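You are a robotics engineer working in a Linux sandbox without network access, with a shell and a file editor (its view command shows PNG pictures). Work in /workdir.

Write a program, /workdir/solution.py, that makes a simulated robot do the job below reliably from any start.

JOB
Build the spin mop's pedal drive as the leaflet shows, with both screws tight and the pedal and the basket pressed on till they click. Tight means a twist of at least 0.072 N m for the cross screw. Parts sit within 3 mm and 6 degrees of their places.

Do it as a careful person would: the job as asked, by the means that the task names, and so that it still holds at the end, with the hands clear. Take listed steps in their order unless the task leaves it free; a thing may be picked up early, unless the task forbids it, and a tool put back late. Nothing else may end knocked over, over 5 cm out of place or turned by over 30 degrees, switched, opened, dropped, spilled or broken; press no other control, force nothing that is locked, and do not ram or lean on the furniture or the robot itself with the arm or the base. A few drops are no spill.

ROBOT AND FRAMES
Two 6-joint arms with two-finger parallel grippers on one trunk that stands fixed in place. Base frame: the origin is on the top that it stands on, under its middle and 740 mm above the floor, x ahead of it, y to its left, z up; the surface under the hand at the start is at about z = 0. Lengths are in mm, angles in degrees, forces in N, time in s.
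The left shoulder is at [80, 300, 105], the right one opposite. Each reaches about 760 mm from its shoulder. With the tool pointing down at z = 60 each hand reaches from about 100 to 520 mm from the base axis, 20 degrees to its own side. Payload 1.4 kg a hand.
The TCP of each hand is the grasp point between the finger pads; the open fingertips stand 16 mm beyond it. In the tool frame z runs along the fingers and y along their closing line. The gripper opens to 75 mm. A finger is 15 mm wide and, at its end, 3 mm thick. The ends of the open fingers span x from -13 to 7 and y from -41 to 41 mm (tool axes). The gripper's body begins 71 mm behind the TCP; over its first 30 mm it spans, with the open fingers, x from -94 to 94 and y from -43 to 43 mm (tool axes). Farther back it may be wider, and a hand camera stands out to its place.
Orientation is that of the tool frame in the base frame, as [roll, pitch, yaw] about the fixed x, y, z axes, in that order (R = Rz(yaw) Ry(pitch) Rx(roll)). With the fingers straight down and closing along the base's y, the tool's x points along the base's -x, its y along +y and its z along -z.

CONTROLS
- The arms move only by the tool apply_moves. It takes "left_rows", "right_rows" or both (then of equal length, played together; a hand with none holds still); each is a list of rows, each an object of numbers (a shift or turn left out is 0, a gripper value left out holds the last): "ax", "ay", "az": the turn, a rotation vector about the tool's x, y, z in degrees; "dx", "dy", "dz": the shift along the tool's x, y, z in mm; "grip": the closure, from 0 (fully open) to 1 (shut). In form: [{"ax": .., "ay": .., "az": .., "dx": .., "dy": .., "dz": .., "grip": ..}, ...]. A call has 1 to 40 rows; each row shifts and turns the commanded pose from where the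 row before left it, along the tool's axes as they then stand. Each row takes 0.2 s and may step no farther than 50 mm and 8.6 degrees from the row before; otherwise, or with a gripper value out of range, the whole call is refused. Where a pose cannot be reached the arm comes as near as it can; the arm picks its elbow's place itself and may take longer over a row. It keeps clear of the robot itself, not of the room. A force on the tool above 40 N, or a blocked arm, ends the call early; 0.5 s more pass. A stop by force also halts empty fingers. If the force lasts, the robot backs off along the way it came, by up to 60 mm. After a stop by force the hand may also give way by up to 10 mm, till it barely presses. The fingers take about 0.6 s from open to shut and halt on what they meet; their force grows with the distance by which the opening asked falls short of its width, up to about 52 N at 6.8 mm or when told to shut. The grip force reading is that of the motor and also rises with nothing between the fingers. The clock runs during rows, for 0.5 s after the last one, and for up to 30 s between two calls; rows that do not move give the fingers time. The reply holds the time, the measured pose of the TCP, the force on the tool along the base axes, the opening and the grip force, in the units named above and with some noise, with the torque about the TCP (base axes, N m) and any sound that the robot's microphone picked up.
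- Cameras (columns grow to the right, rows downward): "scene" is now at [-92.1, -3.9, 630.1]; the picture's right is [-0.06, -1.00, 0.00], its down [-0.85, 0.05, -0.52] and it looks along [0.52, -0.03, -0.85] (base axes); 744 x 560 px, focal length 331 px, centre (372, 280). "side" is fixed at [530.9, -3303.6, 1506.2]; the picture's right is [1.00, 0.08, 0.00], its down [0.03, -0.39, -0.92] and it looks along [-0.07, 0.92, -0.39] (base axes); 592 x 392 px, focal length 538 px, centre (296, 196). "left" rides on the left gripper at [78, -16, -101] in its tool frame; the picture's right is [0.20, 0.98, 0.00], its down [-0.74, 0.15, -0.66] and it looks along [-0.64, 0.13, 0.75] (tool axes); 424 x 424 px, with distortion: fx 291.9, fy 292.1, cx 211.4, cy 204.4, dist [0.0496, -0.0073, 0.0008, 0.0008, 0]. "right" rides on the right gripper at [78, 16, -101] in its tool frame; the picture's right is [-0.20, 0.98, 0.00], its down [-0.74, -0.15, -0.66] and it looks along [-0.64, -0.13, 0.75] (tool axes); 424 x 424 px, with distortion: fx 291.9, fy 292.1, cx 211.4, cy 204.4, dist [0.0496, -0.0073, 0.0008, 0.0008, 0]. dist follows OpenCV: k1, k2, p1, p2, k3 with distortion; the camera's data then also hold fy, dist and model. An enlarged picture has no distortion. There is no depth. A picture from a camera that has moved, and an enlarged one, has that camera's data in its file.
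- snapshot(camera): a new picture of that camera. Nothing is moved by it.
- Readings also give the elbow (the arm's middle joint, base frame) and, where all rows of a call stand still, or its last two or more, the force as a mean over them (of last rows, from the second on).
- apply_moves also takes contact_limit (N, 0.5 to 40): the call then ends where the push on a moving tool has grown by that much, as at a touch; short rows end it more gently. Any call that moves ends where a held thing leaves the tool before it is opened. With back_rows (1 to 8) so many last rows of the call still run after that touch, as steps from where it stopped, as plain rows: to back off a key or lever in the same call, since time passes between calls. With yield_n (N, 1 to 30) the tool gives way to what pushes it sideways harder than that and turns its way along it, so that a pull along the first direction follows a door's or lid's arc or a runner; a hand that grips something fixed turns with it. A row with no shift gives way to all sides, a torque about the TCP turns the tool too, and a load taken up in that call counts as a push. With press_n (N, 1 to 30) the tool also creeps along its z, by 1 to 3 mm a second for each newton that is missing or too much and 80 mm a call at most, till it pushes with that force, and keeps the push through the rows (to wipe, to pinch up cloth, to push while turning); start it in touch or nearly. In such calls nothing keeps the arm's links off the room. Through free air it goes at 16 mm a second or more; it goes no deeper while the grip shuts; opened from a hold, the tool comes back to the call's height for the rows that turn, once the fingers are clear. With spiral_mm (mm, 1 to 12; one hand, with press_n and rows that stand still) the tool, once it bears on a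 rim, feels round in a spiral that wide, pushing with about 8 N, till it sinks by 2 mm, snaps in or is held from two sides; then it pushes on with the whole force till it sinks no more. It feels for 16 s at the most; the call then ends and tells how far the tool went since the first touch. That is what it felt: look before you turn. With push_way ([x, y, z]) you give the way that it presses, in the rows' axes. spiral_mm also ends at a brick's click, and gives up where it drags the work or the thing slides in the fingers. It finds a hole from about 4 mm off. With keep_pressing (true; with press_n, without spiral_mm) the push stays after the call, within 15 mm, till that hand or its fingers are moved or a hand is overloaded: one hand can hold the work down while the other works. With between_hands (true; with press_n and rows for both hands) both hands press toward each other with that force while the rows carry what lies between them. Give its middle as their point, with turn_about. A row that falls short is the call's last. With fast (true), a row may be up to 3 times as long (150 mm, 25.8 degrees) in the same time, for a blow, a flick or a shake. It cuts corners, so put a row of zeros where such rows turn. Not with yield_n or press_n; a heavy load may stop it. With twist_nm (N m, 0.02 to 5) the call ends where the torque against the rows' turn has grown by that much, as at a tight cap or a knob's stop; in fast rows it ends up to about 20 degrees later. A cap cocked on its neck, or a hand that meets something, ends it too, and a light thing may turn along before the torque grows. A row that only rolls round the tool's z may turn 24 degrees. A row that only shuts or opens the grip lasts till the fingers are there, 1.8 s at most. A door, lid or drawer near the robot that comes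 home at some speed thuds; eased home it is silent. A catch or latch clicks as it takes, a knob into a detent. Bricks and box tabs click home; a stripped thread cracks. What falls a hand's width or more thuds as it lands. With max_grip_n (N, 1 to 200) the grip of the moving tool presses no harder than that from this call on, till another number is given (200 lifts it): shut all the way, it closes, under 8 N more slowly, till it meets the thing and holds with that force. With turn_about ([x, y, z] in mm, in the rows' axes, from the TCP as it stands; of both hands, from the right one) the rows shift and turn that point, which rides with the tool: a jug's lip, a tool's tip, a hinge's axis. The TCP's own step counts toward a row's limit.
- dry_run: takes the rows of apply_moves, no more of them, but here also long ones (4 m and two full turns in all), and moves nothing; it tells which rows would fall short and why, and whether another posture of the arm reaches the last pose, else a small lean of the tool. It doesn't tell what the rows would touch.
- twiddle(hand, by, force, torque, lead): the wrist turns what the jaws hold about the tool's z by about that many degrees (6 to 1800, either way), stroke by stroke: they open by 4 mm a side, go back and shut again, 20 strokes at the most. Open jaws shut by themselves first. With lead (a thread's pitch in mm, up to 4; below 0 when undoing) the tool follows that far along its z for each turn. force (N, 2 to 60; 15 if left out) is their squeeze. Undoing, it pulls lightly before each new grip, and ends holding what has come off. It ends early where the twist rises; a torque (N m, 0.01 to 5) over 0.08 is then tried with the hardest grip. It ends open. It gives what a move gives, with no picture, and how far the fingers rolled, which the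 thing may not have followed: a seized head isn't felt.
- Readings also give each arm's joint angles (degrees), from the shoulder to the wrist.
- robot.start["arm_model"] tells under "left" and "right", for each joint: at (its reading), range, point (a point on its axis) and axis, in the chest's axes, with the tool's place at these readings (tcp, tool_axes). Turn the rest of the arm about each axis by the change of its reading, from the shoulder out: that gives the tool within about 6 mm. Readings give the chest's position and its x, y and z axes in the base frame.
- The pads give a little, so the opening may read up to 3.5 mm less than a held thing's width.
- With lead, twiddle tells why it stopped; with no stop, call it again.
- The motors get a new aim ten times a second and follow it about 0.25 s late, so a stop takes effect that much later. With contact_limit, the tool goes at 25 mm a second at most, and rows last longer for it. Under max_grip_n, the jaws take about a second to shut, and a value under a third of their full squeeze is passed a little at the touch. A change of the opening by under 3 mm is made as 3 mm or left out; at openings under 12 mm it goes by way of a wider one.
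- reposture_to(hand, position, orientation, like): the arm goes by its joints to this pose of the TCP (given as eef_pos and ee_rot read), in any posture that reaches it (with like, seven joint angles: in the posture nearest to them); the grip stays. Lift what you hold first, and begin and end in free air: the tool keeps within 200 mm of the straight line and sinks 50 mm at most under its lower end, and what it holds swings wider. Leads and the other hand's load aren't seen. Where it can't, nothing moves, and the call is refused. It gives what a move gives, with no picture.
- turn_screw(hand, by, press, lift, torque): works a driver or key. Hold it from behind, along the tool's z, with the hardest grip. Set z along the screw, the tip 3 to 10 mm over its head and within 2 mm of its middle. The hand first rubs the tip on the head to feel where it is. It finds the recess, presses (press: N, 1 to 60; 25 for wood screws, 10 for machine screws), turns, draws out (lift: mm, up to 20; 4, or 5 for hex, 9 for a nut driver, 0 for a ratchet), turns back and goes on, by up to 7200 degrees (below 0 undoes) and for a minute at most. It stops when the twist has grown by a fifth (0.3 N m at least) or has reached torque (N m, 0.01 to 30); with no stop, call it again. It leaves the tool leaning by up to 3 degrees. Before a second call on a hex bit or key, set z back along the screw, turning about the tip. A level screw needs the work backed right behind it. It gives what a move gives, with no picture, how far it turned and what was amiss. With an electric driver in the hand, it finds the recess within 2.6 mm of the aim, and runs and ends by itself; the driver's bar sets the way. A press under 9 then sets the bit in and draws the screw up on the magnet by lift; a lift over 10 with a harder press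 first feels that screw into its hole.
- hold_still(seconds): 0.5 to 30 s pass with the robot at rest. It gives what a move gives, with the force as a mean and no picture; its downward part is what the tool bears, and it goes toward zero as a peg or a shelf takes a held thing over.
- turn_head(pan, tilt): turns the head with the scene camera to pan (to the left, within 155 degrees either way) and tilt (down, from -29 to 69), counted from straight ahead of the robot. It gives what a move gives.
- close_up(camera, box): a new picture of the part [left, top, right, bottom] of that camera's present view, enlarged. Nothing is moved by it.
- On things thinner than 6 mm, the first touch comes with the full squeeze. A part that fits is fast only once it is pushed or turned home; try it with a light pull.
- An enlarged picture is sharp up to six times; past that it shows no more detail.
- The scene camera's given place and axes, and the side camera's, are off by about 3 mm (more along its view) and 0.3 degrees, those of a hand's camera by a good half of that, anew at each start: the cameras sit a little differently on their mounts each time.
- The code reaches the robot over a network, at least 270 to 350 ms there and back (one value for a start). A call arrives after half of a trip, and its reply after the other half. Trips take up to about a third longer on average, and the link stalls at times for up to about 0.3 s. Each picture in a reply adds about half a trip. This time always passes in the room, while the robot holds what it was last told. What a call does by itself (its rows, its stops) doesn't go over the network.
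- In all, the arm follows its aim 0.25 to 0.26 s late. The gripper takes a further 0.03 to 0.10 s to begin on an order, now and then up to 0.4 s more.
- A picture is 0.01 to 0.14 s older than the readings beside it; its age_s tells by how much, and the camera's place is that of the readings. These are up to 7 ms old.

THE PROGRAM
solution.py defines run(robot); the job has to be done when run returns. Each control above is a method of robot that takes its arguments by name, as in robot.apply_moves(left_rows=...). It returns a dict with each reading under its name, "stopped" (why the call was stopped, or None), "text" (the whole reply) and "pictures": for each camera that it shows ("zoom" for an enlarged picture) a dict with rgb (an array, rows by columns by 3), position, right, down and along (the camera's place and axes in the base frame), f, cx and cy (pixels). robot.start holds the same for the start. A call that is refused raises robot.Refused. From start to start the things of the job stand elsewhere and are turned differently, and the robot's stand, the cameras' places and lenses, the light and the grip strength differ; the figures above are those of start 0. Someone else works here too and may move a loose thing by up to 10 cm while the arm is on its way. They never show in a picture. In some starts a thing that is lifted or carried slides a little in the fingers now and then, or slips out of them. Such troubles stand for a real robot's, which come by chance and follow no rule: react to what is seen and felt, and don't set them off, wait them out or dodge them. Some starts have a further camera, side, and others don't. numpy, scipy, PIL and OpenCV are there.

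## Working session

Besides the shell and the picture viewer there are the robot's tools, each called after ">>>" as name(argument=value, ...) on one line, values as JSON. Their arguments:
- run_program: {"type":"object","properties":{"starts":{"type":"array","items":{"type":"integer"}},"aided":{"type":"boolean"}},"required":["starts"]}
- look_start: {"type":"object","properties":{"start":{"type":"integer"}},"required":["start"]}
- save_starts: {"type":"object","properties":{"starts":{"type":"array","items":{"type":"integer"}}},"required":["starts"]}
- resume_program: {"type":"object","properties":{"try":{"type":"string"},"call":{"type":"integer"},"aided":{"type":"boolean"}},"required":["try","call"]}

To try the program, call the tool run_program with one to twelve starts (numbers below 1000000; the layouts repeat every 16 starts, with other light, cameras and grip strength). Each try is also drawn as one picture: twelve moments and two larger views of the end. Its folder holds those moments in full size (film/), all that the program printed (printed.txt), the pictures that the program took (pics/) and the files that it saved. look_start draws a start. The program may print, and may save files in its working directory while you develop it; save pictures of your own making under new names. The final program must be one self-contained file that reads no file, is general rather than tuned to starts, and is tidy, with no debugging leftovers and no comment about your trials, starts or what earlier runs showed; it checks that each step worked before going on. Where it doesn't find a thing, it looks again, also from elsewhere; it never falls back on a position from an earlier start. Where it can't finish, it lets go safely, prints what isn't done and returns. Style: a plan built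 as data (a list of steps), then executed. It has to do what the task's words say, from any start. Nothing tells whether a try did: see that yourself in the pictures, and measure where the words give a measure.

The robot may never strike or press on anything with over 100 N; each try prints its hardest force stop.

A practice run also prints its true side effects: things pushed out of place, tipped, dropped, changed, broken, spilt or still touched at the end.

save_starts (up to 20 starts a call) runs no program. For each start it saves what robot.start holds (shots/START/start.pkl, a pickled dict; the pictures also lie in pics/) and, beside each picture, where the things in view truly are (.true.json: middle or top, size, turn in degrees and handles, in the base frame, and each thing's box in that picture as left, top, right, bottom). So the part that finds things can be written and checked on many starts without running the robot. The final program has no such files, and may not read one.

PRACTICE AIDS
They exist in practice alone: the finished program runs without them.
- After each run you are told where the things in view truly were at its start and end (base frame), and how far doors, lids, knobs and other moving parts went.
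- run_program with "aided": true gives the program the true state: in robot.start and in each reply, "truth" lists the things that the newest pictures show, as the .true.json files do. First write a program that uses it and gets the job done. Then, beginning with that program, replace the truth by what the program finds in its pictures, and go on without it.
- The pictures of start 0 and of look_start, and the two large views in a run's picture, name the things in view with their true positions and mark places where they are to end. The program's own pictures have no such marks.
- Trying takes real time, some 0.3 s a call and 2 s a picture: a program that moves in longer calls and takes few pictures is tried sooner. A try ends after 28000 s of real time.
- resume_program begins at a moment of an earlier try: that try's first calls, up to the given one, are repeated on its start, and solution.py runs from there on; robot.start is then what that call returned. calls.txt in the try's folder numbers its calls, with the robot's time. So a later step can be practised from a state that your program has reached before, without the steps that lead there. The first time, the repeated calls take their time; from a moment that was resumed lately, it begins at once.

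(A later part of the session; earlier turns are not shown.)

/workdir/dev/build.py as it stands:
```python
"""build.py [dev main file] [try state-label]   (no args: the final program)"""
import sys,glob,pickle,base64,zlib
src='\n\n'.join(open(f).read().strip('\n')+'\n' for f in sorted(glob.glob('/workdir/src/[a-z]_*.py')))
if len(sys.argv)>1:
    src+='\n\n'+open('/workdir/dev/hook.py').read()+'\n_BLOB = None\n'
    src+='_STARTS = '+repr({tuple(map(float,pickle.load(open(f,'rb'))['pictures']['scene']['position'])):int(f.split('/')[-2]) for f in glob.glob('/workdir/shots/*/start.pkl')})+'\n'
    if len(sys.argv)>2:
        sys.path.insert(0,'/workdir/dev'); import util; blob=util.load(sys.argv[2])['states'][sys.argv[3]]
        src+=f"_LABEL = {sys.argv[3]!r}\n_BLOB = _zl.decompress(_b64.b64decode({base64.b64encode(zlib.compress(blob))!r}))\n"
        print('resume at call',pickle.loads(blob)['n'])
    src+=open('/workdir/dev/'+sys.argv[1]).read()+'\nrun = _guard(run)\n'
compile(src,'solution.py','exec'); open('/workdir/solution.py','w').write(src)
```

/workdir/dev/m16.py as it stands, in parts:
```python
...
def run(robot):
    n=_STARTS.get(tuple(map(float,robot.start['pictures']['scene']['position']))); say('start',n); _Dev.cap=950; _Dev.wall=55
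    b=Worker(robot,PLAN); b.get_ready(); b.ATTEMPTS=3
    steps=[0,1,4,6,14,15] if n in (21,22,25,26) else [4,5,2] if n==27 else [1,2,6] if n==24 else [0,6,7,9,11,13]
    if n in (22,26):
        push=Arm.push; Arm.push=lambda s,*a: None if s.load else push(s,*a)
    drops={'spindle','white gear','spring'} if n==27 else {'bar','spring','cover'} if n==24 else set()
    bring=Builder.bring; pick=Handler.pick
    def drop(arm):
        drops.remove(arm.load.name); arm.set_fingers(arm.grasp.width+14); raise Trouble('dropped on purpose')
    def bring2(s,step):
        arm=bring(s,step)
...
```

```bash
cd /workdir/dev && sed -i "s/n=_STARTS.get(tuple(map(float,robot.start\['pictures'\]\['scene'\]\['position'\])));/n=16+_STARTS.get(tuple(map(float,robot.start['pictures']['scene']['position'])),100);/" m16.py && grep -c "16+_STARTS" m16.py; export OMP_NUM_THREADS=1 OPENBLAS_NUM_THREADS=1; (time timeout 560 python dry.py 0 1 2 3 4 5 ) > d1.txt 2>&1 & (timeout 560 python dry.py 14 6 8 9 10 11) > d2.txt 2>&1; wait; cat d1.txt d2.txt | cut -c1-250
```

```text
1
  (made up screw 2 )
0 rows 4968 cpu [1, 0, 0, 0, 0, 0, 0, 0, 0, 0, 0, 1, 0, 0, 0, 0]
   stay inf best [64.65 64.75 64.86] [385.2  -45.45] -60.00000000000005 [2.5 3.8 1.1 1.2 1.4 3.  5.9 7.  9.8 9.3 6.8 7.  1.8 1.4]
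   bar 5 | spring 7 | yellow 1 | spindl 1 | white  2 | cover 3 | screw  8 | screw  9 | screwd 12/16 | screwd 5 | screwd 8 | pedal 5 | basket 2
  (made up screw 2 )
1 rows 5684 cpu [2, 0, 0, 0, 0, 0, 1, 2, 1, 0, 0, 1, 0, 0, 2, 1]
   stay inf best [71.1  71.54 74.87] [340.  170.9] 180.0 [2.1 3.5 1.  1.6 1.  3.  7.6 9.2 9.3 9.1 5.9 6.2 8.5 2. ]
   bar 5 | spring 7 | yellow 1 | spindl 2 | white  1 | cover 3 | screw  15/16 | screw  inf/15 | screw  8 | screwd 6 | screwd 4 | screwd 2 | pedal inf/9 | pedal 2 | basket inf/7 | basket 2
  (made up screw 2 )
2 rows 5234 cpu [1, 0, 1, 1, 0, 0, 1, 2, 0, 0, 0, 2, 1, 0, 0, 0]
   stay inf best [76.82 77.1  77.15] [ 365.2  -174.55] -120.00000000000001 [1.8 4.3 2.9 1.6 1.2 8.8 9.2 5.8 9.6 9.2 8.9 9.8 1.8 1.4]
   bar 4 | spring 7 | yellow 3 | spindl 2 | white  1 | cover inf/7 | cover 1 | screw  inf/16 | screw  8 | screw  8 | screwd 9/13 | screwd 8 | screwd 1 | pedal 2 | basket 2
3 rows 5639 cpu [1, 0, 0, 0, 0, 0, 0, 1, 1, 0, 0, 1, 1, 0, 0, 0]
   stay inf best [68.49 68.81 70.79] [165.2    5.45] -120.00000000000001 [2.5 3.3 1.3 1.2 1.2 1.8 9.2 7.2 8.9 8.9 7.2 7.1 5.6 1.3]
   bar 5 | spring 7 | yellow 1 | spindl 2 | white  1 | cover 2 | screw  inf/20 | screw  8 | screw  inf/16 | screw  8 | screwd 7 | screwd 5 | screwd 2 | pedal 6 | basket 2
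  (made up screw 1 )
  (made up screw 2 )
4 rows 6164 cpu [3, 0, 2, 1, 0, 0, 3, 2, 2, 0, 0, 2, 1, 1, 1, 0]
   stay inf best [120.72 122.25 122.78] [345.2   14.55] -60.00000000000005 [ 1.9 39.7  1.1  1.2  1.3  8.7  8.5  9.1  9.   9.  11.6 11.5  1.8  1.5]
   bar 4 | spring inf/13 | spring 5 | yellow 1 | spindl 1 | white  1 | cover inf/10 | cover 2 | screw  15/17 | screw  inf/16 | screw  8 | screwd inf/14 | screwd 7 | screwd 5 | screwd inf/9 | screwd 3 | pedal 2 | basket 3
  (made up screw 2 )
5 rows 5023 cpu [2, 0, 0, 0, 0, 0, 0, 2, 0, 0, 0, 1, 1, 0, 1, 0]
   stay inf best [73.09 73.46 73.48] [380.  -10.9] 0.0 [ 1.6  3.3  1.4  1.4  1.1  4.4  9.2  5.8  9.1  9.1  8.9 10.6  3.4  2.1]
   bar 4 | spring 7 | yellow 1 | spindl 2 | white  1 | cover 4 | screw  inf/17 | screw  8 | screw  8 | screwd 9 | screwd 10/12 | screwd 1 | pedal 5 | basket 3

real	0m58.725s
user	0m57.859s
sys	0m0.345s
  (made up screw 2 )
14 rows 5689 cpu [1, 0, 0, 0, 0, 0, 0, 0, 1, 0, 0, 1, 0, 1, 0, 0]
   stay 75.93108872547725 best [73.17 73.32 73.47] [385.2   54.55] -60.00000000000005 [ 2.5  3.1  1.1  1.5  1.1  2.9  5.3  9.1  9.1  9.  12.  11.5  1.8  1.5]
   bar 5 | spring 7 | yellow 1 | spindl 2 | white  1 | cover 3 | screw  7 | screw  inf/22 | screw  7 | screwd inf/14 | screwd 6 | screwd 5 | screwd inf/9 | screwd 3 | pedal 3 | basket 2
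  (made up screw 2 )
6 rows 5492 cpu [2, 0, 0, 0, 0, 0, 3, 1, 1, 0, 0, 0, 0, 0, 1, 0]
   stay 73.94170636547412 best [73.77 73.9  73.94] [ 429.1 -360. ] -90.00000000000001 [2.  3.5 2.3 1.8 1.1 4.5 9.2 5.9 9.5 9.  6.5 7.9 8.9 1.3]
   bar 4 | spring 7 | yellow 2 | spindl 2 | white  1 | cover 5 | screw  17/16 | screw  8 | screw  8 | screwd 7 | screwd 6 | screwd 2 | pedal inf/9 | pedal 2 | basket 2
  (made up screw 1 )
  (made up screw 2 )
8 rows 4852 cpu [1, 0, 0, 1, 0, 0, 1, 0, 0, 0, 0, 1, 1, 0, 0, 0]
   stay 65.2142201896547 best [65.21 71.05 71.17] [371.96  16.52] -87.0 [1.6 3.4 1.8 1.3 1.4 9.  5.8 5.3 9.4 9.  8.4 8.5 1.8 1.5]
   bar 4 | spring 7 | yellow 2 | spindl 1 | white  2 | cover inf/7 | cover 2 | screw  8 | screw  8 | screwd 8 | screwd 7 | screwd 1 | pedal 2 | basket 2
  (made up screw 2 )
Trying to press the basket on till it clicks: the right hand has no free way.
9 rows 5800 cpu [1, 1, 1, 0, 0, 0, 2, 1, 0, 0, 0, 2, 1, 1, 1, 3]
   stay inf best [77.35 77.52 78.1 ] [394.55 -74.8 ] -30.00000000000003 [ 4.5  4.1  1.1  1.3  1.5  3.1  6.5  6.9  9.6  9.  10.2 11.6  4.2  2.4]
   bar 7 | spring 7 | yellow 1 | spindl 2 | white  2 | cover 3 | screw  inf/16 | screw  8 | screw  9 | screwd 10/12 | screwd 12/11 | screwd 6 | screwd inf/9 | screwd 2 | pedal 5 | basket 3 | basket 2
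  (made up screw 1 )
  (made up screw 2 )
10 rows 5384 cpu [1, 0, 1, 0, 1, 0, 0, 1, 1, 0, 0, 2, 0, 0, 1, 0]
   stay inf best [74.44 75.93 76.99] [394.55 -34.8 ] -30.00000000000003 [ 3.3  4.1  1.1  1.9  1.3  2.8  7.2  7.4  9.3  9.1  8.7 10.1  2.   1.7]
   bar 6 | spring 7 | yellow 1 | spindl 2 | white  1 | cover 3 | screw  inf/16 | screw  8 | screw  inf/16 | screw  8 | screwd 9/14 | screwd 9 | screwd 2 | pedal 18/22 | basket 2
  (made up screw 1 )
  (made up screw 2 )
11 rows 5234 cpu [1, 0, 0, 0, 0, 0, 0, 0, 1, 0, 0, 1, 1, 0, 0, 0]
   stay 78.48988761662821 best [71.25 71.26 71.9 ] [ 325.2  -114.55] -120.00000000000001 [1.6 3.4 1.7 1.  1.  5.2 6.7 9.2 9.5 9.2 7.6 8.1 2.5 1.3]
   bar 4 | spring 7 | yellow 2 | spindl 1 | white  1 | cover 6 | screw  8 | screw  inf/18 | screw  8 | screwd 8 | screwd 6 | screwd 1 | pedal 3 | basket 2
```

```bash
cd /workdir/dev && sed -i "s/\[1,2,6\] if n==24 else/[1,2,6] if n==24 else [0,1,2,6,7,9,11,13] if n==20 else/; s/\[4,5,2\] if n==27/[0,4,5,2] if n==27/" m16.py && python build.py m16.py && cp -r ../src ../src_043 && python -m pyflakes ../solution.py 2>&1 | head
```

```text
python3.13: No module named pyflakes
```

>>> run_program(starts=[0,1,2,3,4,5,6,8,9,10,11,14], aided=true)

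```text
start 0: the program ran to its end; ended at 578 s after 396 calls; force stops 0; side effects: none; picture: runs/043_start0/film.png
truly, at the start (base frame, mm): gear housing middle [406.0, -62.0, 18.0], turned -104.0 degrees; toothed bar middle [83.0, 128.0, 10.0], turned 140.0 degrees; return spring middle [401.0, 127.0, 12.0], turned 106.0 degrees; yellow gear middle [336.0, -227.0, 15.0], turned -73.0 degrees; red spindle middle [394.0, -335.0, 32.0], turned -108.0 degrees; white gear middle [275.0, 192.0, 15.0], turned 54.0 degrees; gear cover middle [410.0, 322.0, 19.0], turned 103.0 degrees; cross screw middle [181.0, -196.0, 3.0], turned -71.0 degrees; spin basket middle [543.0, -256.0, 31.0], turned 88.0 degrees; pedal middle [361.0, -454.0, 8.0], turned -17.0 degrees; screw block middle [249.0, -336.0, 6.0], turned -90.0 degrees; spring rest middle [401.0, 126.0, 5.0], turned -74.0 degrees; leaflet middle [615.0, 150.0, 133.0], turned -90.0 degrees; cross screwdriver middle [200.0, -60.0, 15.0], turned -121.0 degrees
truly, at the end (base frame, mm): gear housing middle [373.0, -87.0, 18.0], turned -77.0 degrees; toothed bar middle [83.0, 128.0, 10.0], turned 140.0 degrees; return spring middle [401.0, 127.0, 12.0], turned 106.0 degrees; yellow gear middle [336.0, -227.0, 15.0], turned -73.0 degrees; red spindle middle [394.0, -335.0, 32.0], turned -108.0 degrees; white gear middle [275.0, 192.0, 15.0], turned 54.0 degrees; gear cover middle [401.0, -81.0, 32.0], turned -78.0 degrees; cross screw middle [491.0, 52.0, 9.0], turned -155.0 degrees; spin basket middle [543.0, -256.0, 31.0], turned 88.0 degrees; pedal middle [361.0, -454.0, 8.0], turned -17.0 degrees; screw block middle [249.0, -336.0, 6.0], turned -90.0 degrees; spring rest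 middle [401.0, 126.0, 5.0], turned -74.0 degrees; cross screwdriver middle [200.0, -60.0, 15.0], turned -121.0 degrees; leaflet middle [615.0, 150.0, 133.0], turned -90.0 degrees
Trying to stand screw 1 in its hole: the screw 1 is not seen in its place.
Trying to stand screw 1 in its hole: the screw 1 is not where it was seen.
Trying to stand screw 1 in its hole: the screw 1 is not where it was seen.
GAVE UP at 7 3 attempts have failed
END

start 1: the program ran to its end; ended at 255 s after 137 calls; force stops 0; side effects: none; picture: runs/043_start1/film.png
truly, at the start (base frame, mm): gear housing middle [405.0, 246.0, 18.0], turned 23.0 degrees; toothed bar middle [209.0, 392.0, 10.0], turned -122.0 degrees; return spring middle [383.0, 435.0, 12.0], turned 64.0 degrees; yellow gear middle [326.0, 60.0, 15.0], turned -85.0 degrees; red spindle middle [78.0, 0.0, 32.0], turned -174.0 degrees; white gear middle [282.0, 551.0, 15.0], turned 70.0 degrees; gear cover middle [442.0, 598.0, 19.0], turned -73.0 degrees; cross screw middle [210.0, -94.0, 3.0], turned -131.0 degrees; spin basket middle [460.0, -117.0, 31.0], turned 135.0 degrees; pedal middle [534.0, 52.0, 8.0], turned -124.0 degrees; spring rest middle [383.0, 434.0, 5.0], turned -116.0 degrees; screw block middle [251.0, -33.0, 6.0], turned -92.0 degrees; cross screwdriver middle [193.0, 216.0, 15.0], turned -97.0 degrees; finned base middle [271.0, -709.0, 103.0], turned -92.0 degrees
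truly, at the end (base frame, mm): gear housing middle [321.0, 242.0, 18.0], turned -119.0 degrees; toothed bar middle [209.0, 392.0, 10.0], turned -122.0 degrees; return spring middle [383.0, 435.0, 12.0], turned 64.0 degrees; yellow gear middle [326.0, 60.0, 15.0], turned -85.0 degrees; red spindle middle [78.0, 0.0, 32.0], turned -174.0 degrees; white gear middle [282.0, 551.0, 15.0], turned 70.0 degrees; gear cover middle [442.0, 598.0, 19.0], turned -73.0 degrees; cross screw middle [210.0, -94.0, 3.0], turned -131.0 degrees; spin basket middle [460.0, -117.0, 31.0], turned 135.0 degrees; pedal middle [534.0, 52.0, 8.0], turned -124.0 degrees; cross screwdriver middle [193.0, 216.0, 15.0], turned -97.0 degrees; spring rest middle [383.0, 434.0, 5.0], turned -116.0 degrees; screw block middle [251.0, -33.0, 6.0], turned -92.0 degrees; leaflet middle [631.0, 411.0, 133.0], turned -92.0 degrees; cross screwdriver middle [88.0, -644.0, 15.0], turned -92.0 degrees; finned base middle [271.0, -709.0, 103.0], turned -92.0 degrees
Trying to put the cover on: the left hand has no free way.
Trying to put the cover on: the left hand has no free way.
Trying to put the cover on: the left hand has no free way.
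GAVE UP at 6 3 attempts have failed
END

start 2: the program ran to its end; ended at 481 s after 289 calls; force stops 0; side effects: none; picture: runs/043_start2/film.png
truly, at the start (base frame, mm): gear housing middle [366.0, -124.0, 18.0], turned -88.0 degrees; toothed bar middle [345.0, 61.0, 10.0], turned -102.0 degrees; return spring middle [448.0, 30.0, 12.0], turned 79.0 degrees; yellow gear middle [177.0, -309.0, 15.0], turned -57.0 degrees; red spindle middle [533.0, -158.0, 32.0], turned 176.0 degrees; white gear middle [123.0, 130.0, 15.0], turned 178.0 degrees; gear cover middle [376.0, 200.0, 19.0], turned 176.0 degrees; cross screw middle [492.0, -178.0, 3.0], turned -1.0 degrees; spin basket middle [407.0, -394.0, 31.0], turned 94.0 degrees; pedal middle [547.0, -275.0, 8.0], turned -150.0 degrees; screw block middle [253.0, -353.0, 6.0], turned -91.0 degrees; leaflet middle [608.0, 121.0, 133.0], turned -89.0 degrees; spring rest middle [448.0, 29.0, 5.0], turned -101.0 degrees; cross screwdriver middle [226.0, -82.0, 15.0], turned -97.0 degrees
truly, at the end (base frame, mm): gear housing middle [367.0, -105.0, 18.0], turned 176.0 degrees; toothed bar middle [345.0, 61.0, 10.0], turned -102.0 degrees; return spring middle [448.0, 30.0, 12.0], turned 79.0 degrees; yellow gear middle [177.0, -309.0, 15.0], turned -57.0 degrees; red spindle middle [533.0, -158.0, 32.0], turned 176.0 degrees; white gear middle [123.0, 130.0, 15.0], turned 178.0 degrees; gear cover middle [384.0, -145.0, 32.0], turned 176.0 degrees; cross screw middle [454.0, -184.0, 34.0], turned 128.0 degrees; spin basket middle [407.0, -394.0, 31.0], turned 94.0 degrees; pedal middle [547.0, -275.0, 8.0], turned -150.0 degrees; screw block middle [253.0, -353.0, 6.0],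 turned -91.0 degrees; cross screwdriver middle [226.0, -82.0, 15.0], turned -97.0 degrees; spring rest middle [448.0, 29.0, 5.0], turned -101.0 degrees; leaflet middle [608.0, 121.0, 133.0], turned -89.0 degrees
Trying to stand screw 1 in its hole: the fingers missed the screw 1.
Trying to stand screw 1 in its hole: the fingers missed the screw 1.
Trying to stand screw 1 in its hole: the screw 1 is not seen in its place.
GAVE UP at 7 3 attempts have failed
END

start 3: the program ran to its end; ended at 301 s after 177 calls; force stops 0; side effects: none; picture: runs/043_start3/film.png
truly, at the start (base frame, mm): gear housing middle [374.0, -93.0, 18.0], turned -94.0 degrees; toothed bar middle [350.0, 52.0, 10.0], turned 95.0 degrees; return spring middle [454.0, 73.0, 12.0], turned 91.0 degrees; yellow gear middle [500.0, -215.0, 15.0], turned 138.0 degrees; red spindle middle [507.0, -321.0, 32.0], turned -177.0 degrees; white gear middle [200.0, 168.0, 15.0], turned 46.0 degrees; gear cover middle [424.0, 239.0, 19.0], turned 61.0 degrees; cross screw middle [73.0, -166.0, 3.0], turned -58.0 degrees; cross screw middle [441.0, -287.0, 3.0], turned 13.0 degrees; spin basket middle [441.0, -433.0, 31.0], turned 105.0 degrees; pedal middle [157.0, -206.0, 8.0], turned -99.0 degrees; screw block middle [242.0, -360.0, 6.0], turned -94.0 degrees; cross screwdriver middle [235.0, -185.0, 15.0], turned -91.0 degrees; spring rest middle [454.0, 72.0, 5.0], turned -89.0 degrees; leaflet middle [641.0, 99.0, 133.0], turned -94.0 degrees
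truly, at the end (base frame, mm): gear housing middle [141.0, 3.0, 18.0], turned -121.0 degrees; toothed bar middle [350.0, 52.0, 10.0], turned 95.0 degrees; return spring middle [454.0, 73.0, 12.0], turned 91.0 degrees; yellow gear middle [500.0, -215.0, 15.0], turned 138.0 degrees; red spindle middle [507.0, -321.0, 32.0], turned -177.0 degrees; white gear middle [200.0, 168.0, 15.0], turned 46.0 degrees; gear cover middle [166.0, -13.0, 32.0], turned -120.0 degrees; cross screw middle [73.0, -166.0, 3.0], turned -58.0 degrees; cross screw middle [441.0, -287.0, 3.0], turned 13.0 degrees; spin basket middle [441.0, -433.0, 31.0], turned 105.0 degrees; pedal middle [157.0, -206.0, 8.0], turned -99.0 degrees; screw block middle [242.0, -360.0, 6.0], turned -94.0 degrees; cross screwdriver middle [235.0, -185.0, 15.0], turned -91.0 degrees; spring rest middle [454.0, 72.0, 5.0], turned -89.0 degrees; leaflet middle [641.0, 99.0, 133.0], turned -94.0 degrees
Trying to stand screw 1 in its hole: the right arm was stopped: out of reach.
Trying to stand screw 1 in its hole: the right arm was stopped: out of reach.
Trying to stand screw 1 in its hole: the right arm was stopped: out of reach.
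GAVE UP at 7 3 attempts have failed
END

start 4: the program ran to its end; ended at 214 s after 190 calls; force stops 0; side effects: none; picture: runs/043_start4/film.png
truly, at the start (base frame, mm): gear housing middle [462.0, -36.0, 18.0], turned 173.0 degrees; toothed bar middle [372.0, 206.0, 10.0], turned -66.0 degrees; yellow gear middle [181.0, -13.0, 15.0], turned 18.0 degrees; red spindle middle [290.0, -49.0, 32.0], turned 45.0 degrees; white gear middle [533.0, 252.0, 15.0], turned -88.0 degrees; gear cover middle [719.0, -23.0, 19.0], turned -133.0 degrees; spin basket middle [164.0, -140.0, 31.0], turned 0.0 degrees; pedal middle [333.0, -190.0, 8.0], turned -133.0 degrees; cross screwdriver middle [487.0, 118.0, 15.0], turned -165.0 degrees; screw block middle [167.0, 62.0, 6.0], turned -178.0 degrees; spring rest middle [594.0, -113.0, 5.0], turned -178.0 degrees; leaflet middle [668.0, -250.0, 133.0], turned -178.0 degrees
truly, at the end (base frame, mm): gear housing middle [462.0, -36.0, 18.0], turned 173.0 degrees; toothed bar middle [372.0, 206.0, 10.0], turned -66.0 degrees; return spring middle [595.0, -113.0, 12.0], turned 2.0 degrees; yellow gear middle [181.0, -13.0, 15.0], turned 18.0 degrees; red spindle middle [290.0, -49.0, 32.0], turned 45.0 degrees; white gear middle [533.0, 252.0, 15.0], turned -88.0 degrees; gear cover middle [719.0, -23.0, 19.0], turned -133.0 degrees; cross screw middle [297.0, 38.0, 3.0], turned 139.0 degrees; cross screw middle [333.0, 64.0, 3.0], turned 8.0 degrees; spin basket middle [164.0, -140.0, 31.0], turned 0.0 degrees; pedal middle [333.0, -190.0, 8.0], turned -133.0 degrees; screw block middle [167.0, 62.0, 6.0], turned -178.0 degrees; cross screwdriver middle [487.0, 118.0, 15.0], turned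 -165.0 degrees; spring rest middle [594.0, -113.0, 5.0], turned -178.0 degrees; leaflet middle [668.0, -250.0, 133.0], turned -178.0 degrees
GAVE UP at 0 the housing is nowhere to be seen
GAVE UP at 1 the housing is nowhere to be seen
GAVE UP at 2 the rest is nowhere to be seen
GAVE UP at 6 the cover is nowhere to be seen
END

start 5: the program ran to its end; ended at 482 s after 287 calls; force stops 0; side effects: wj md pedal is still touched; picture: runs/043_start5/film.png
truly, at the start (base frame, mm): gear housing middle [368.0, -69.0, 18.0], turned -92.0 degrees; toothed bar middle [165.0, 105.0, 10.0], turned -20.0 degrees; return spring middle [398.0, 95.0, 12.0], turned 73.0 degrees; yellow gear middle [152.0, -128.0, 15.0], turned -73.0 degrees; red spindle middle [443.0, -341.0, 32.0], turned -27.0 degrees; white gear middle [290.0, 126.0, 15.0], turned 27.0 degrees; gear cover middle [244.0, 297.0, 19.0], turned 30.0 degrees; cross screw middle [556.0, -143.0, 3.0], turned 24.0 degrees; spin basket middle [274.0, -474.0, 31.0], turned -160.0 degrees; pedal middle [642.0, -212.0, 8.0], turned 172.0 degrees; screw block middle [273.0, -338.0, 6.0], turned -89.0 degrees; spring rest middle [398.0, 93.0, 5.0], turned -107.0 degrees; leaflet middle [610.0, 168.0, 133.0], turned -89.0 degrees; cross screwdriver middle [227.0, -86.0, 15.0], turned -92.0 degrees
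truly, at the end (base frame, mm): gear housing middle [383.0, -41.0, 18.0], turned 0.0 degrees; toothed bar middle [333.0, -55.0, 15.0], turned 0.0 degrees; return spring middle [398.0, 95.0, 12.0], turned 73.0 degrees; yellow gear middle [152.0, -128.0, 15.0], turned -73.0 degrees; red spindle middle [443.0, -10.0, 37.0], turned 15.0 degrees; white gear middle [290.0, 126.0, 15.0], turned 27.0 degrees; gear cover middle [383.0, -13.0, 32.0], turned 0.0 degrees; cross screw middle [556.0, -143.0, 3.0], turned 24.0 degrees; spin basket middle [274.0, -474.0, 31.0], turned -160.0 degrees; pedal middle [333.0, -98.0, 26.0], turned 179.0 degrees; cross screwdriver middle [227.0, -86.0, 15.0], turned -92.0 degrees; spring rest middle [398.0, 93.0, 5.0], turned -107.0 degrees; screw block middle [273.0, -338.0, 6.0], turned -89.0 degrees; leaflet middle [610.0, 168.0, 133.0], turned -89.0 degrees
Trying to press the pedal on till it clicks: the right hand has no free way.
Trying to press the pedal on till it clicks: the right arm cannot be folded up.
_pickle.PicklingError: Can't pickle <class '<run_path>.Thing'>: import of module '<run_path>' failed

start 6: the program ran to its end; ended at 565 s after 352 calls; force stops 0; side effects: wj md pedal is still touched; picture: runs/043_start6/film.png
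truly, at the start (base frame, mm): gear housing middle [352.0, -212.0, 18.0], turned -111.0 degrees; toothed bar middle [316.0, -6.0, 10.0], turned 42.0 degrees; return spring middle [421.0, -4.0, 12.0], turned 79.0 degrees; yellow gear middle [70.0, -436.0, 15.0], turned 136.0 degrees; red spindle middle [584.0, -381.0, 32.0], turned -43.0 degrees; white gear middle [160.0, 74.0, 15.0], turned 80.0 degrees; gear cover middle [370.0, 179.0, 19.0], turned 86.0 degrees; cross screw middle [106.0, -517.0, 3.0], turned 130.0 degrees; spin basket middle [341.0, -558.0, 31.0], turned -66.0 degrees; pedal middle [599.0, -289.0, 8.0], turned 104.0 degrees; screw block middle [220.0, -473.0, 6.0], turned -90.0 degrees; cross screwdriver middle [176.0, -185.0, 15.0], turned -74.0 degrees; spring rest middle [421.0, -5.0, 5.0], turned -101.0 degrees; leaflet middle [589.0, 11.0, 133.0], turned -90.0 degrees
truly, at the end (base frame, mm): gear housing middle [351.0, -136.0, 18.0], turned 146.0 degrees; toothed bar middle [400.0, -151.0, 15.0], turned 146.0 degrees; return spring middle [421.0, -4.0, 12.0], turned 79.0 degrees; yellow gear middle [70.0, -436.0, 15.0], turned 136.0 degrees; red spindle middle [284.0, -128.0, 37.0], turned -9.0 degrees; white gear middle [160.0, 74.0, 15.0], turned 80.0 degrees; gear cover middle [335.0, -160.0, 32.0], turned 145.0 degrees; cross screw middle [106.0, -517.0, 3.0], turned 130.0 degrees; spin basket middle [341.0, -558.0, 31.0], turned -66.0 degrees; pedal middle [424.0, -116.0, 25.0], turned -33.0 degrees; spring rest middle [421.0, -5.0, 5.0], turned -101.0 degrees; leaflet middle [589.0, 11.0, 133.0], turned -90.0 degrees; cross screwdriver middle [176.0, -185.0, 15.0], turned -74.0 degrees; screw block middle [220.0, -473.0,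 6.0], turned -90.0 degrees
Trying to put the cover on: the cover is not seen in its place.
_pickle.PicklingError: Can't pickle <class '<run_path>.Thing'>: import of module '<run_path>' failed

start 8: the program ran to its end; ended at 187 s after 131 calls; force stops 0; side effects: none; picture: runs/043_start8/film.png
truly, at the start (base frame, mm): gear housing middle [343.0, 15.0, 18.0], turned -87.0 degrees; toothed bar middle [265.0, 197.0, 10.0], turned -92.0 degrees; return spring middle [405.0, 155.0, 12.0], turned 124.0 degrees; yellow gear middle [534.0, -81.0, 15.0], turned 135.0 degrees; red spindle middle [384.0, -218.0, 32.0], turned 20.0 degrees; white gear middle [95.0, 139.0, 15.0], turned -52.0 degrees; gear cover middle [347.0, 357.0, 19.0], turned 161.0 degrees; spin basket middle [381.0, -374.0, 31.0], turned 92.0 degrees; pedal middle [344.0, -132.0, 8.0], turned 170.0 degrees; spring rest middle [406.0, 154.0, 5.0], turned -56.0 degrees; screw block middle [250.0, -269.0, 6.0], turned -89.0 degrees; leaflet middle [590.0, 202.0, 133.0], turned -86.0 degrees; cross screwdriver middle [217.0, -33.0, 15.0], turned -81.0 degrees
truly, at the end (base frame, mm): gear housing middle [343.0, 15.0, 18.0], turned -87.0 degrees; toothed bar middle [315.0, 23.0, 22.0], turned -118.0 degrees; return spring middle [405.0, 155.0, 12.0], turned 124.0 degrees; yellow gear middle [534.0, -81.0, 15.0], turned 135.0 degrees; red spindle middle [384.0, -218.0, 32.0], turned 20.0 degrees; white gear middle [95.0, 139.0, 15.0], turned -52.0 degrees; gear cover middle [347.0, 357.0, 19.0], turned 161.0 degrees; spin basket middle [381.0, -374.0, 31.0], turned 92.0 degrees; pedal middle [344.0, -132.0, 8.0], turned 170.0 degrees; screw block middle [250.0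, -269.0, 6.0], turned -89.0 degrees; spring rest middle [406.0, 154.0, 5.0], turned -56.0 degrees; cross screwdriver middle [217.0, -33.0, 15.0], turned -81.0 degrees; leaflet middle [590.0, 202.0, 133.0], turned -86.0 degrees
Trying to lay the toothed bar in its channel: dropped on purpose.
Trying to lay the toothed bar in its channel: the bar is not where it was seen.
Trying to lay the toothed bar in its channel: the bar is not where it was seen.
GAVE UP at 1 3 attempts have failed
TypeError: 'NoneType' object is not subscriptable

start 9: the program ran to its end; ended at 533 s after 320 calls; force stops 0; side effects: wj md pedal is still touched; picture: runs/043_start9/film.png
truly, at the start (base frame, mm): gear housing middle [382.0, -54.0, 18.0], turned 180.0 degrees; toothed bar middle [210.0, 332.0, 10.0], turned 41.0 degrees; return spring middle [436.0, 106.0, 12.0], turned 105.0 degrees; yellow gear middle [435.0, -287.0, 15.0], turned 35.0 degrees; red spindle middle [483.0, -423.0, 32.0], turned -163.0 degrees; white gear middle [166.0, 174.0, 15.0], turned 169.0 degrees; gear cover middle [331.0, 136.0, 19.0], turned 106.0 degrees; cross screw middle [385.0, -395.0, 3.0], turned 0.0 degrees; spin basket middle [595.0, -317.0, 31.0], turned -26.0 degrees; pedal middle [569.0, -187.0, 8.0], turned -51.0 degrees; screw block middle [292.0, -321.0, 6.0], turned -83.0 degrees; leaflet middle [569.0, 229.0, 133.0], turned -86.0 degrees; spring rest middle [436.0, 104.0, 5.0], turned -75.0 degrees; cross screwdriver middle [224.0, -23.0, 15.0], turned -92.0 degrees
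truly, at the end (base frame, mm): gear housing middle [356.0, -99.0, 18.0], turned -31.0 degrees; toothed bar middle [305.0, -86.0, 15.0], turned -31.0 degrees; return spring middle [436.0, 106.0, 12.0], turned 105.0 degrees; yellow gear middle [435.0, -287.0, 15.0], turned 35.0 degrees; red spindle middle [424.0, -103.0, 37.0], turned -105.0 degrees; white gear middle [166.0, 174.0, 15.0], turned 169.0 degrees; gear cover middle [372.0, -74.0, 32.0], turned -31.0 degrees; cross screw middle [290.0, -197.0, 3.0], turned -85.0 degrees; spin basket middle [595.0, -317.0, 31.0], turned -26.0 degrees; pedal middle [283.0, -122.0, 25.0], turned 150.0 degrees; cross screwdriver middle [224.0, -23.0, 15.0], turned -92.0 degrees; screw block middle [292.0, -321.0, 6.0], turned -83.0 degrees; spring rest middle [436.0, 104.0, 5.0], turned -75.0 degrees; leaflet middle [569.0, 229.0, 133.0], turned -86.0 degrees
Trying to lay the toothed bar in its channel: the left hand cannot reach that far.
Trying to lay the toothed bar in its channel: the bar is not seen in its place.
_pickle.PicklingError: Can't pickle <class '<run_path>.Thing'>: import of module '<run_path>' failed

start 10: the program ran to its end; ended at 457 s after 303 calls; force stops 0; side effects: wj md pedal is still touched; picture: runs/043_start10/film.png
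truly, at the start (base frame, mm): gear housing middle [384.0, -29.0, 18.0], turned -83.0 degrees; toothed bar middle [359.0, 160.0, 10.0], turned -84.0 degrees; yellow gear middle [381.0, -234.0, 15.0], turned -135.0 degrees; red spindle middle [590.0, -182.0, 32.0], turned 126.0 degrees; white gear middle [191.0, 132.0, 15.0], turned -117.0 degrees; gear cover middle [403.0, 326.0, 19.0], turned -92.0 degrees; spin basket middle [433.0, -422.0, 31.0], turned -51.0 degrees; pedal middle [101.0, -138.0, 8.0], turned 67.0 degrees; screw block middle [268.0, -318.0, 6.0], turned -89.0 degrees; spring rest middle [476.0, 108.0, 5.0], turned -58.0 degrees; leaflet middle [622.0, 176.0, 133.0], turned -91.0 degrees; cross screwdriver middle [246.0, -75.0, 15.0], turned -100.0 degrees
truly, at the end (base frame, mm): gear housing middle [342.0, 19.0, 18.0], turned -90.0 degrees; toothed bar middle [327.0, 69.0, 15.0], turned -91.0 degrees; yellow gear middle [381.0, -234.0, 15.0], turned -135.0 degrees; red spindle middle [373.0, -41.0, 37.0], turned 134.0 degrees; white gear middle [191.0, 132.0, 15.0], turned -117.0 degrees; gear cover middle [372.0, 18.0, 32.0], turned -90.0 degrees; spin basket middle [433.0, -422.0, 31.0], turned -51.0 degrees; pedal middle [285.0, 70.0, 26.0], turned 91.0 degrees; cross screwdriver middle [246.0, -75.0, 15.0], turned -100.0 degrees; spring rest middle [476.0, 108.0, 5.0], turned -58.0 degrees; screw block middle [268.0, -318.0, 6.0], turned -89.0 degrees; leaflet middle [622.0, 176.0, 133.0], turned -91.0 degrees
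Trying to put the red spindle on the end pin: the spindle is not where it was seen.
_pickle.PicklingError: Can't pickle <class '<run_path>.Thing'>: import of module '<run_path>' failed

start 11: the program ran to its end; ended at 571 s after 347 calls; force stops 0; side effects: none; picture: runs/043_start11/film.png
truly, at the start (base frame, mm): gear housing middle [374.0, -174.0, 18.0], turned 92.0 degrees; toothed bar middle [431.0, 74.0, 10.0], turned -135.0 degrees; return spring middle [332.0, 31.0, 12.0], turned 74.0 degrees; yellow gear middle [137.0, -436.0, 15.0], turned 102.0 degrees; red spindle middle [343.0, -308.0, 32.0], turned -48.0 degrees; white gear middle [125.0, 34.0, 15.0], turned 15.0 degrees; gear cover middle [381.0, 247.0, 19.0], turned 118.0 degrees; spin basket middle [442.0, -438.0, 31.0], turned 150.0 degrees; pedal middle [232.0, -281.0, 8.0], turned -96.0 degrees; screw block middle [269.0, -432.0, 6.0], turned -89.0 degrees; cross screwdriver middle [194.0, -128.0, 15.0], turned -81.0 degrees; spring rest middle [332.0, 29.0, 5.0], turned -106.0 degrees; leaflet middle [623.0, 62.0, 133.0], turned -89.0 degrees
truly, at the end (base frame, mm): gear housing middle [339.0, -122.0, 18.0], turned 180.0 degrees; toothed bar middle [431.0, 74.0, 10.0], turned -135.0 degrees; return spring middle [332.0, 31.0, 12.0], turned 74.0 degrees; yellow gear middle [137.0, -436.0, 15.0], turned 102.0 degrees; red spindle middle [279.0, -153.0, 37.0], turned 45.0 degrees; white gear middle [370.0, -153.0, 20.0], turned -32.0 degrees; gear cover middle [381.0, 247.0, 19.0], turned 118.0 degrees; cross screw middle [522.0, -220.0, 3.0], turned 118.0 degrees; spin basket middle [442.0, -438.0, 31.0], turned 150.0 degrees; pedal middle [232.0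, -281.0, 8.0], turned -96.0 degrees; screw block middle [269.0, -432.0, 6.0], turned -89.0 degrees; cross screwdriver middle [194.0, -128.0, 15.0], turned -81.0 degrees; spring rest middle [332.0, 29.0, 5.0], turned -106.0 degrees; leaflet middle [623.0, 62.0, 133.0], turned -89.0 degrees
Trying to put the red spindle on the end pin: dropped on purpose.
Trying to put the white gear on the first pin: dropped on purpose.
Trying to lay the spring behind the bar: no hand can bring the spring to its place.
Trying to lay the spring behind the bar: no hand can bring the spring to its place.
Trying to lay the spring behind the bar: no hand can bring the spring to its place.
GAVE UP at 2 3 attempts have failed
END

start 14: the program ran to its end; ended at 952 s after 576 calls; force stops 0; side effects: wj md driver is still touched; picture: runs/043_start14/film.png
truly, at the start (base frame, mm): gear housing middle [354.0, 35.0, 18.0], turned 3.0 degrees; toothed bar middle [229.0, 306.0, 10.0], turned -112.0 degrees; return spring middle [304.0, 192.0, 12.0], turned 79.0 degrees; yellow gear middle [209.0, -7.0, 15.0], turned -106.0 degrees; red spindle middle [513.0, -169.0, 32.0], turned 100.0 degrees; white gear middle [243.0, 481.0, 15.0], turned 66.0 degrees; gear cover middle [382.0, 422.0, 19.0], turned -86.0 degrees; cross screw middle [245.0, -260.0, 3.0], turned -25.0 degrees; spin basket middle [373.0, -177.0, 31.0], turned 86.0 degrees; pedal middle [103.0, -150.0, 8.0], turned 93.0 degrees; spring rest middle [304.0, 191.0, 5.0], turned -101.0 degrees; leaflet middle [569.0, 382.0, 133.0], turned -90.0 degrees; screw block middle [243.0, -142.0, 6.0], turned -88.0 degrees; cross screwdriver middle [177.0, 150.0, 15.0], turned -80.0 degrees
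truly, at the end (base frame, mm): gear housing middle [450.0, 185.0, 18.0], turned 64.0 degrees; toothed bar middle [232.0, 311.0, 10.0], turned -103.0 degrees; return spring middle [464.0, 89.0, 12.0], turned -26.0 degrees; yellow gear middle [209.0, -7.0, 15.0], turned -106.0 degrees; red spindle middle [513.0, -169.0, 32.0], turned 100.0 degrees; white gear middle [243.0, 481.0, 15.0], turned 66.0 degrees; gear cover middle [424.0, 197.0, 32.0], turned 63.0 degrees; cross screw middle [361.0, 146.0, 34.0], turned -131.0 degrees; spin basket middle [373.0, -177.0, 31.0], turned 86.0 degrees; pedal middle [103.0, -150.0, 8.0], turned 93.0 degrees; cross screwdriver middle [359.0, 142.0, 144.0], turned 176.0 degrees; spring rest middle [463.0, 85.0, 5.0], turned 154.0 degrees; screw block middle [243.0, -142.0, 6.0], turned -88.0 degrees; leaflet middle [591.0, 386.0, 133.0], turned -85.0 degrees
Trying to run screw 1 down: the left arm was stopped: stopped in row 1 (left hand): the held thing left the tool; the commanded pose is now the measured one.
Trying to run screw 1 down: the cover is not where it was seen.
Trying to tighten screw 1: the screwdriver is not where it was seen.
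TIME CAP
```

```bash
cd /workdir; for s in 0 1 2 3 4 5 6 8 9 10 11 14; do echo -n "$s: "; grep -h "STATE" runs/043_start$s/log.txt | awk '{printf "%s%s(%s) ",$2,$5,$NF}'; grep -h "cpu" runs/043_start$s/log.txt; done; cat dev/lg.sh; grep -n -A400 "STATE 7" runs/043_start0/log.txt | grep -v "fit scene" | cut -c1-170 | head -70
```

```text
0: 247s]0(8.2) 289s]6(9.2) 366s]7(11.3) 578s]end(17.3) [396 578s] cpu 65.30673487 rss 272
1: 163s]0(5.6) 225s]6(7.3) 254s]end(8.0) [137 254s] cpu 42.553286209 rss 262
2: 155s]0(5.7) 203s]6(7.2) 310s]7(10.6) 480s]end(14.9) [289 480s] cpu 45.655482765 rss 253
3: 144s]0(5.3) 186s]6(6.6) 250s]7(8.5) 301s]end(9.7) [177 301s] cpu 38.85591083 rss 248
4: 44s]0(2.3) 94s]1(3.9) 135s]2(5.6) 175s]6(7.1) 214s]end(8.5) [190 214s] cpu 46.074525298000005 rss 241
5: 142s]0(5.2) 191s]1(6.7) 248s]4(8.4) 334s]6(11.1) 408s]14(13.4) [287 481s] cpu 43.650385789 rss 255
6: 164s]0(6.0) 210s]1(7.3) 254s]4(8.6) 323s]6(10.7) 478s]14(16.4) [352 564s] cpu 51.850532877999996 rss 262
8: 85s]1(3.0) 187s]2(6.5) [131 187s] cpu 29.381904655 rss 248
9: 141s]0(5.4) 194s]1(7.0) 342s]4(11.0) 398s]6(12.7) 476s]14(15.1) [320 533s] cpu 44.54992974 rss 275
10: 139s]0(5.0) 192s]1(6.5) 257s]4(8.6) 350s]6(11.3) 417s]14(13.4) [303 457s] cpu 40.396462303 rss 255
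11: 294s]0(9.4) 340s]4(10.5) 449s]5(13.7) 555s]2(17.2) 571s]end(17.5) [347 571s] cpu 69.576860903 rss 256
14: 151s]0(5.1) 208s]6(6.8) 268s]7(8.7) 392s]9(12.1) 764s]11(31.5) 894s]screw(34.9) [576 951s] cpu 67.467973988 rss 247
#!/bin/bash
# lg.sh run from to [all]: log lines between call numbers
awk -F'[][]' -v a=${2:-0} -v b=${3:-99999} '/^\[/{split($2,x," "); n=x[1]} n>=a && n<=b' /workdir/runs/$1/log.txt | { if [ -z "$4" ]; then grep -v "  fit "; else cat; fi; } | grep -v '^  File\|^    \|^$' | sed -E 's/([0-9]\.[0-9]{2})[0-9]+/\1/g; s/  +/ /g' | cut -c1-200
182:[243 366s] === STATE 7 screw 1 wall 11.3
183-[243 366s] screw 1 direct 18.518821760110562 relay 16.12244740557702
184-[247 375s]   fit right screw 1 0.94/0.87 sh1.00 d [ 1.5 -0.7 -0.1] r [-2.2  1.  -0.7]
185-[249 377s]   fit right screw 1 0.77/0.77 sh1.00 d [-0.3  0.3 -1.6] r [-1.4  0.8 -0.4]
186-[249 377s]   fit right screw 1 0.75/0.76 sh1.00 d [ 0. -0. -0.] r [-1.   0.2  0.2]
187-[249 377s]   fit right screw 1 0.77/0.77 sh1.00 d [-0.3  0.3 -1.6] r [-1.4  0.8 -0.4]
188-[249 377s] settled after 0
189-[258 390s] pick short -2.752308439486235 miss [ 1.13 -1.08  2.77]
190-[259 392s] closed 7.8
191-[261 394s]   fit right screw 1 (held) 0.79/0.83 sh0.65 d [-0.8 -0.4  0.5] r [ 1.2 -0.6  0.7]
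192-[263 398s]   fit right screw 1 (held) 0.93/0.84 sh0.63 d [-0.8 -0.2  1.2] r [ 1.5 -0.2 -0.1]
193-[274 414s]   fit right screw 1 0.92/0.84 sh1.00 d [-0.8  0.6 -0.9] r [-0.7 -0.9  0.1]
194-[274 414s] screw 1 direct 8.610566126646452 relay inf
195-[278 424s]   fit left screw 1 0.86/0.85 sh1.00 d [0.2 1.7 1.2] r [ 1.6  4.1 -1. ]
196-[280 426s]   fit left screw 1 0.77/0.76 sh1.00 d [0.9 0.2 0.4] r [ 0.5 -0.1  0.1]
197-[280 426s]   fit left screw 1 0.77/0.77 sh1.00 d [0. 0. 0.] r [ 0.1  0.1 -0. ]
198-[280 426s]   fit left screw 1 0.77/0.76 sh1.00 d [0.9 0.2 0.4] r [ 0.5 -0.1  0.1]
199-[281 429s] settled after 1
200-[288 439s] pick short -2.0056551368082847 miss [ 0.07 -0.22  1.68]
201-[289 440s] closed 7.8
202-[291 442s]   fit left screw 1 (held) 0.58/0.56 sh0.73 d [ 0.7  0.2 -0.7] r [-0.6 -1.1  1.6]
203-[292 442s]   fit left screw 1 (held) 0.67/0.65 sh0.78 d [ 1.1  0.2 -1.7] r [-8.1 -5.8 -1.7]
204-[294 448s]   fit left screw 1 (held) 0.66/0.64 sh0.80 d [ 0.1  0.  -0.3] r [-0.5  0.5 -2.8]
205-[295 448s]   fit left cover 0.94/0.92 sh0.83 d [ 0.2 -0.3 -1.1] r [-0.  -0.1  0.1]
206-[295 448s] screw 1 left tilt 56.13134530265332 q [-34.  -4.  45. -99.  -5.   3.]
207-[297 451s]   fit left cover 0.92/0.95 sh0.94 d [-0.2  0.1  0.4] r [-0.  -0.  -0.1]
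208-[299 456s] settled after 2
209-[299 456s] lined up 9.2 [ 1.  -0.7 15.2  0.3 -0.8  0.3]
210-[302 460s] sunk 5.199999999999999 [-0.8  0.4  4.7  0.5  0.8  0.6] [-0.4  1.1  0.6]
211-[307 466s]   fit left cover 0.55/0.46 sh0.87 d [-4.  -1.4 -2.4] r [ 2.5  1.7 -2.1]
212-[307 466s]   fit left cover 0.52/0.45 sh0.78 d [-1.  -1.2  0.2] r [ 0.2 -0.3 -1. ]
213-[307 466s]   fit left cover 0.67/0.69 sh0.75 d [-18.3 -32.8   3. ] r [  0.5   0.1 -14.1]
214-[308 466s]   fit left screw 1 0.23/0.21 sh0.77 d [ 5.4 -2.8  4.8] r [0.3 3.5 0.3]
215-[311 473s]   fit left cover 0.50/0.47 sh0.84 d [10.7  1.9 -1.7] r [-0.5  1.8 -3.4]
216-[311 473s]   fit left cover 0.51/0.47 sh0.83 d [ 0.1 -0.1 -0.2] r [-0.2  0.6 -0. ]
217-[311 473s]   fit left cover 0.93/0.96 sh0.83 d [ 15.6 -21.8  -1.2] r [-0.  -0.  -3.4]
218-[312 473s]   fit left screw 1 0.21/0.19 sh0.78 d [-0.3  5.5 -2.9] r [5.2 0.1 1.9]
219-[315 481s]   fit left cover 1.00/0.97 sh0.39 d [-1.2 -0.2  0.1] r [-0.4 -0.1 -0.1]
220-[316 481s]   fit left screw 1 0.24/0.19 sh0.81 d [-0.  -0.   0.1] r [-3.2 -3.1 -0.6]
221-[316 481s] TROUBLE the screw 1 is not seen in its place
222-[318 484s]   fit left cover 1.00/0.95 sh0.39 d [-0. -0. -0.] r [-0.1 -0.1 -0. ]
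223-[319 484s]   fit left screw 1 0.27/0.17 sh0.83 d [-1.3 -0.2  1.5] r [-3.5 -4.9  0.8]
224-[322 489s]   fit left cover 1.00/0.93 sh0.30 d [-1.2  0.1 -0.1] r [ 0.2 -0.2  0. ]
225-[323 489s]   fit left screw 1 0.24/0.21 sh0.80 d [-2.2 -0.   0.3] r [ 0.5 -1.5 -0.7]
226-[326 494s]   fit left cover 0.96/0.97 sh0.37 d [1.4 0.4 0.4] r [-0.   0.5  0. ]
227-[327 494s]   fit left screw 1 0.32/0.41 sh0.70 d [-1.6  1.2 -7. ] r [5.4 5.9 0.7]
228-[327 494s] screw 1 direct 3.9300274338392307 relay inf
229-[330 500s]   fit left cover 0.92/0.94 sh0.49 d [-0.2 -0.4 -0.5] r [-0.1 -0.2  0. ]
230-[331 500s]   fit left screw 1 0.20/0.19 sh0.86 d [ 6.2 -4.9  0.5] r [ 0.8 -5.1  3.9]
231-[331 500s] TROUBLE the screw 1 is not where it was seen
278-[387 545s] screw 1 direct 9.834584483968374 relay 17.390931910921807
279-[391 568s]   fit right screw 1 0.48/0.45 sh1.00 d [ 13.5  -0.3 -11.3] r [ 0.8 -5.9 -4.1]
280-[391 568s]   fit right screw 1 0.60/0.50 sh1.00 d [ 2.5  0.1 -1.8] r [ 2.  -6.6 -1.4]
281-[391 568s]   fit right screw 1 0.48/0.45 sh1.00 d [ 13.5  -0.3 -11.3] r [ 0.8 -5.9 -4.1]
282-[392 568s]   fit right screw 1 0.51/0.47 sh1.00 d [ 16.6  -1.1 -14.5] r [ 1.5 -5.1 -3.9]
283-[392 568s]   fit right screw 1 0.65/0.58 sh1.00 d [ 7.9 -0.1 -6.8] r [ 0.7 -4.  -5.2]
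284-[392 568s]   fit right screw 1 0.51/0.47 sh1.00 d [ 16.6  -1.1 -14.5] r [ 1.5 -5.1 -3.9]
285-[392 568s] TROUBLE the screw 1 is not where it was seen
286-[395 574s] GAVE UP 3 attempts have failed
287-[396 578s] === STATE end wall 17.3
288-[396 578s] cpu 65.30673487 rss 272
```

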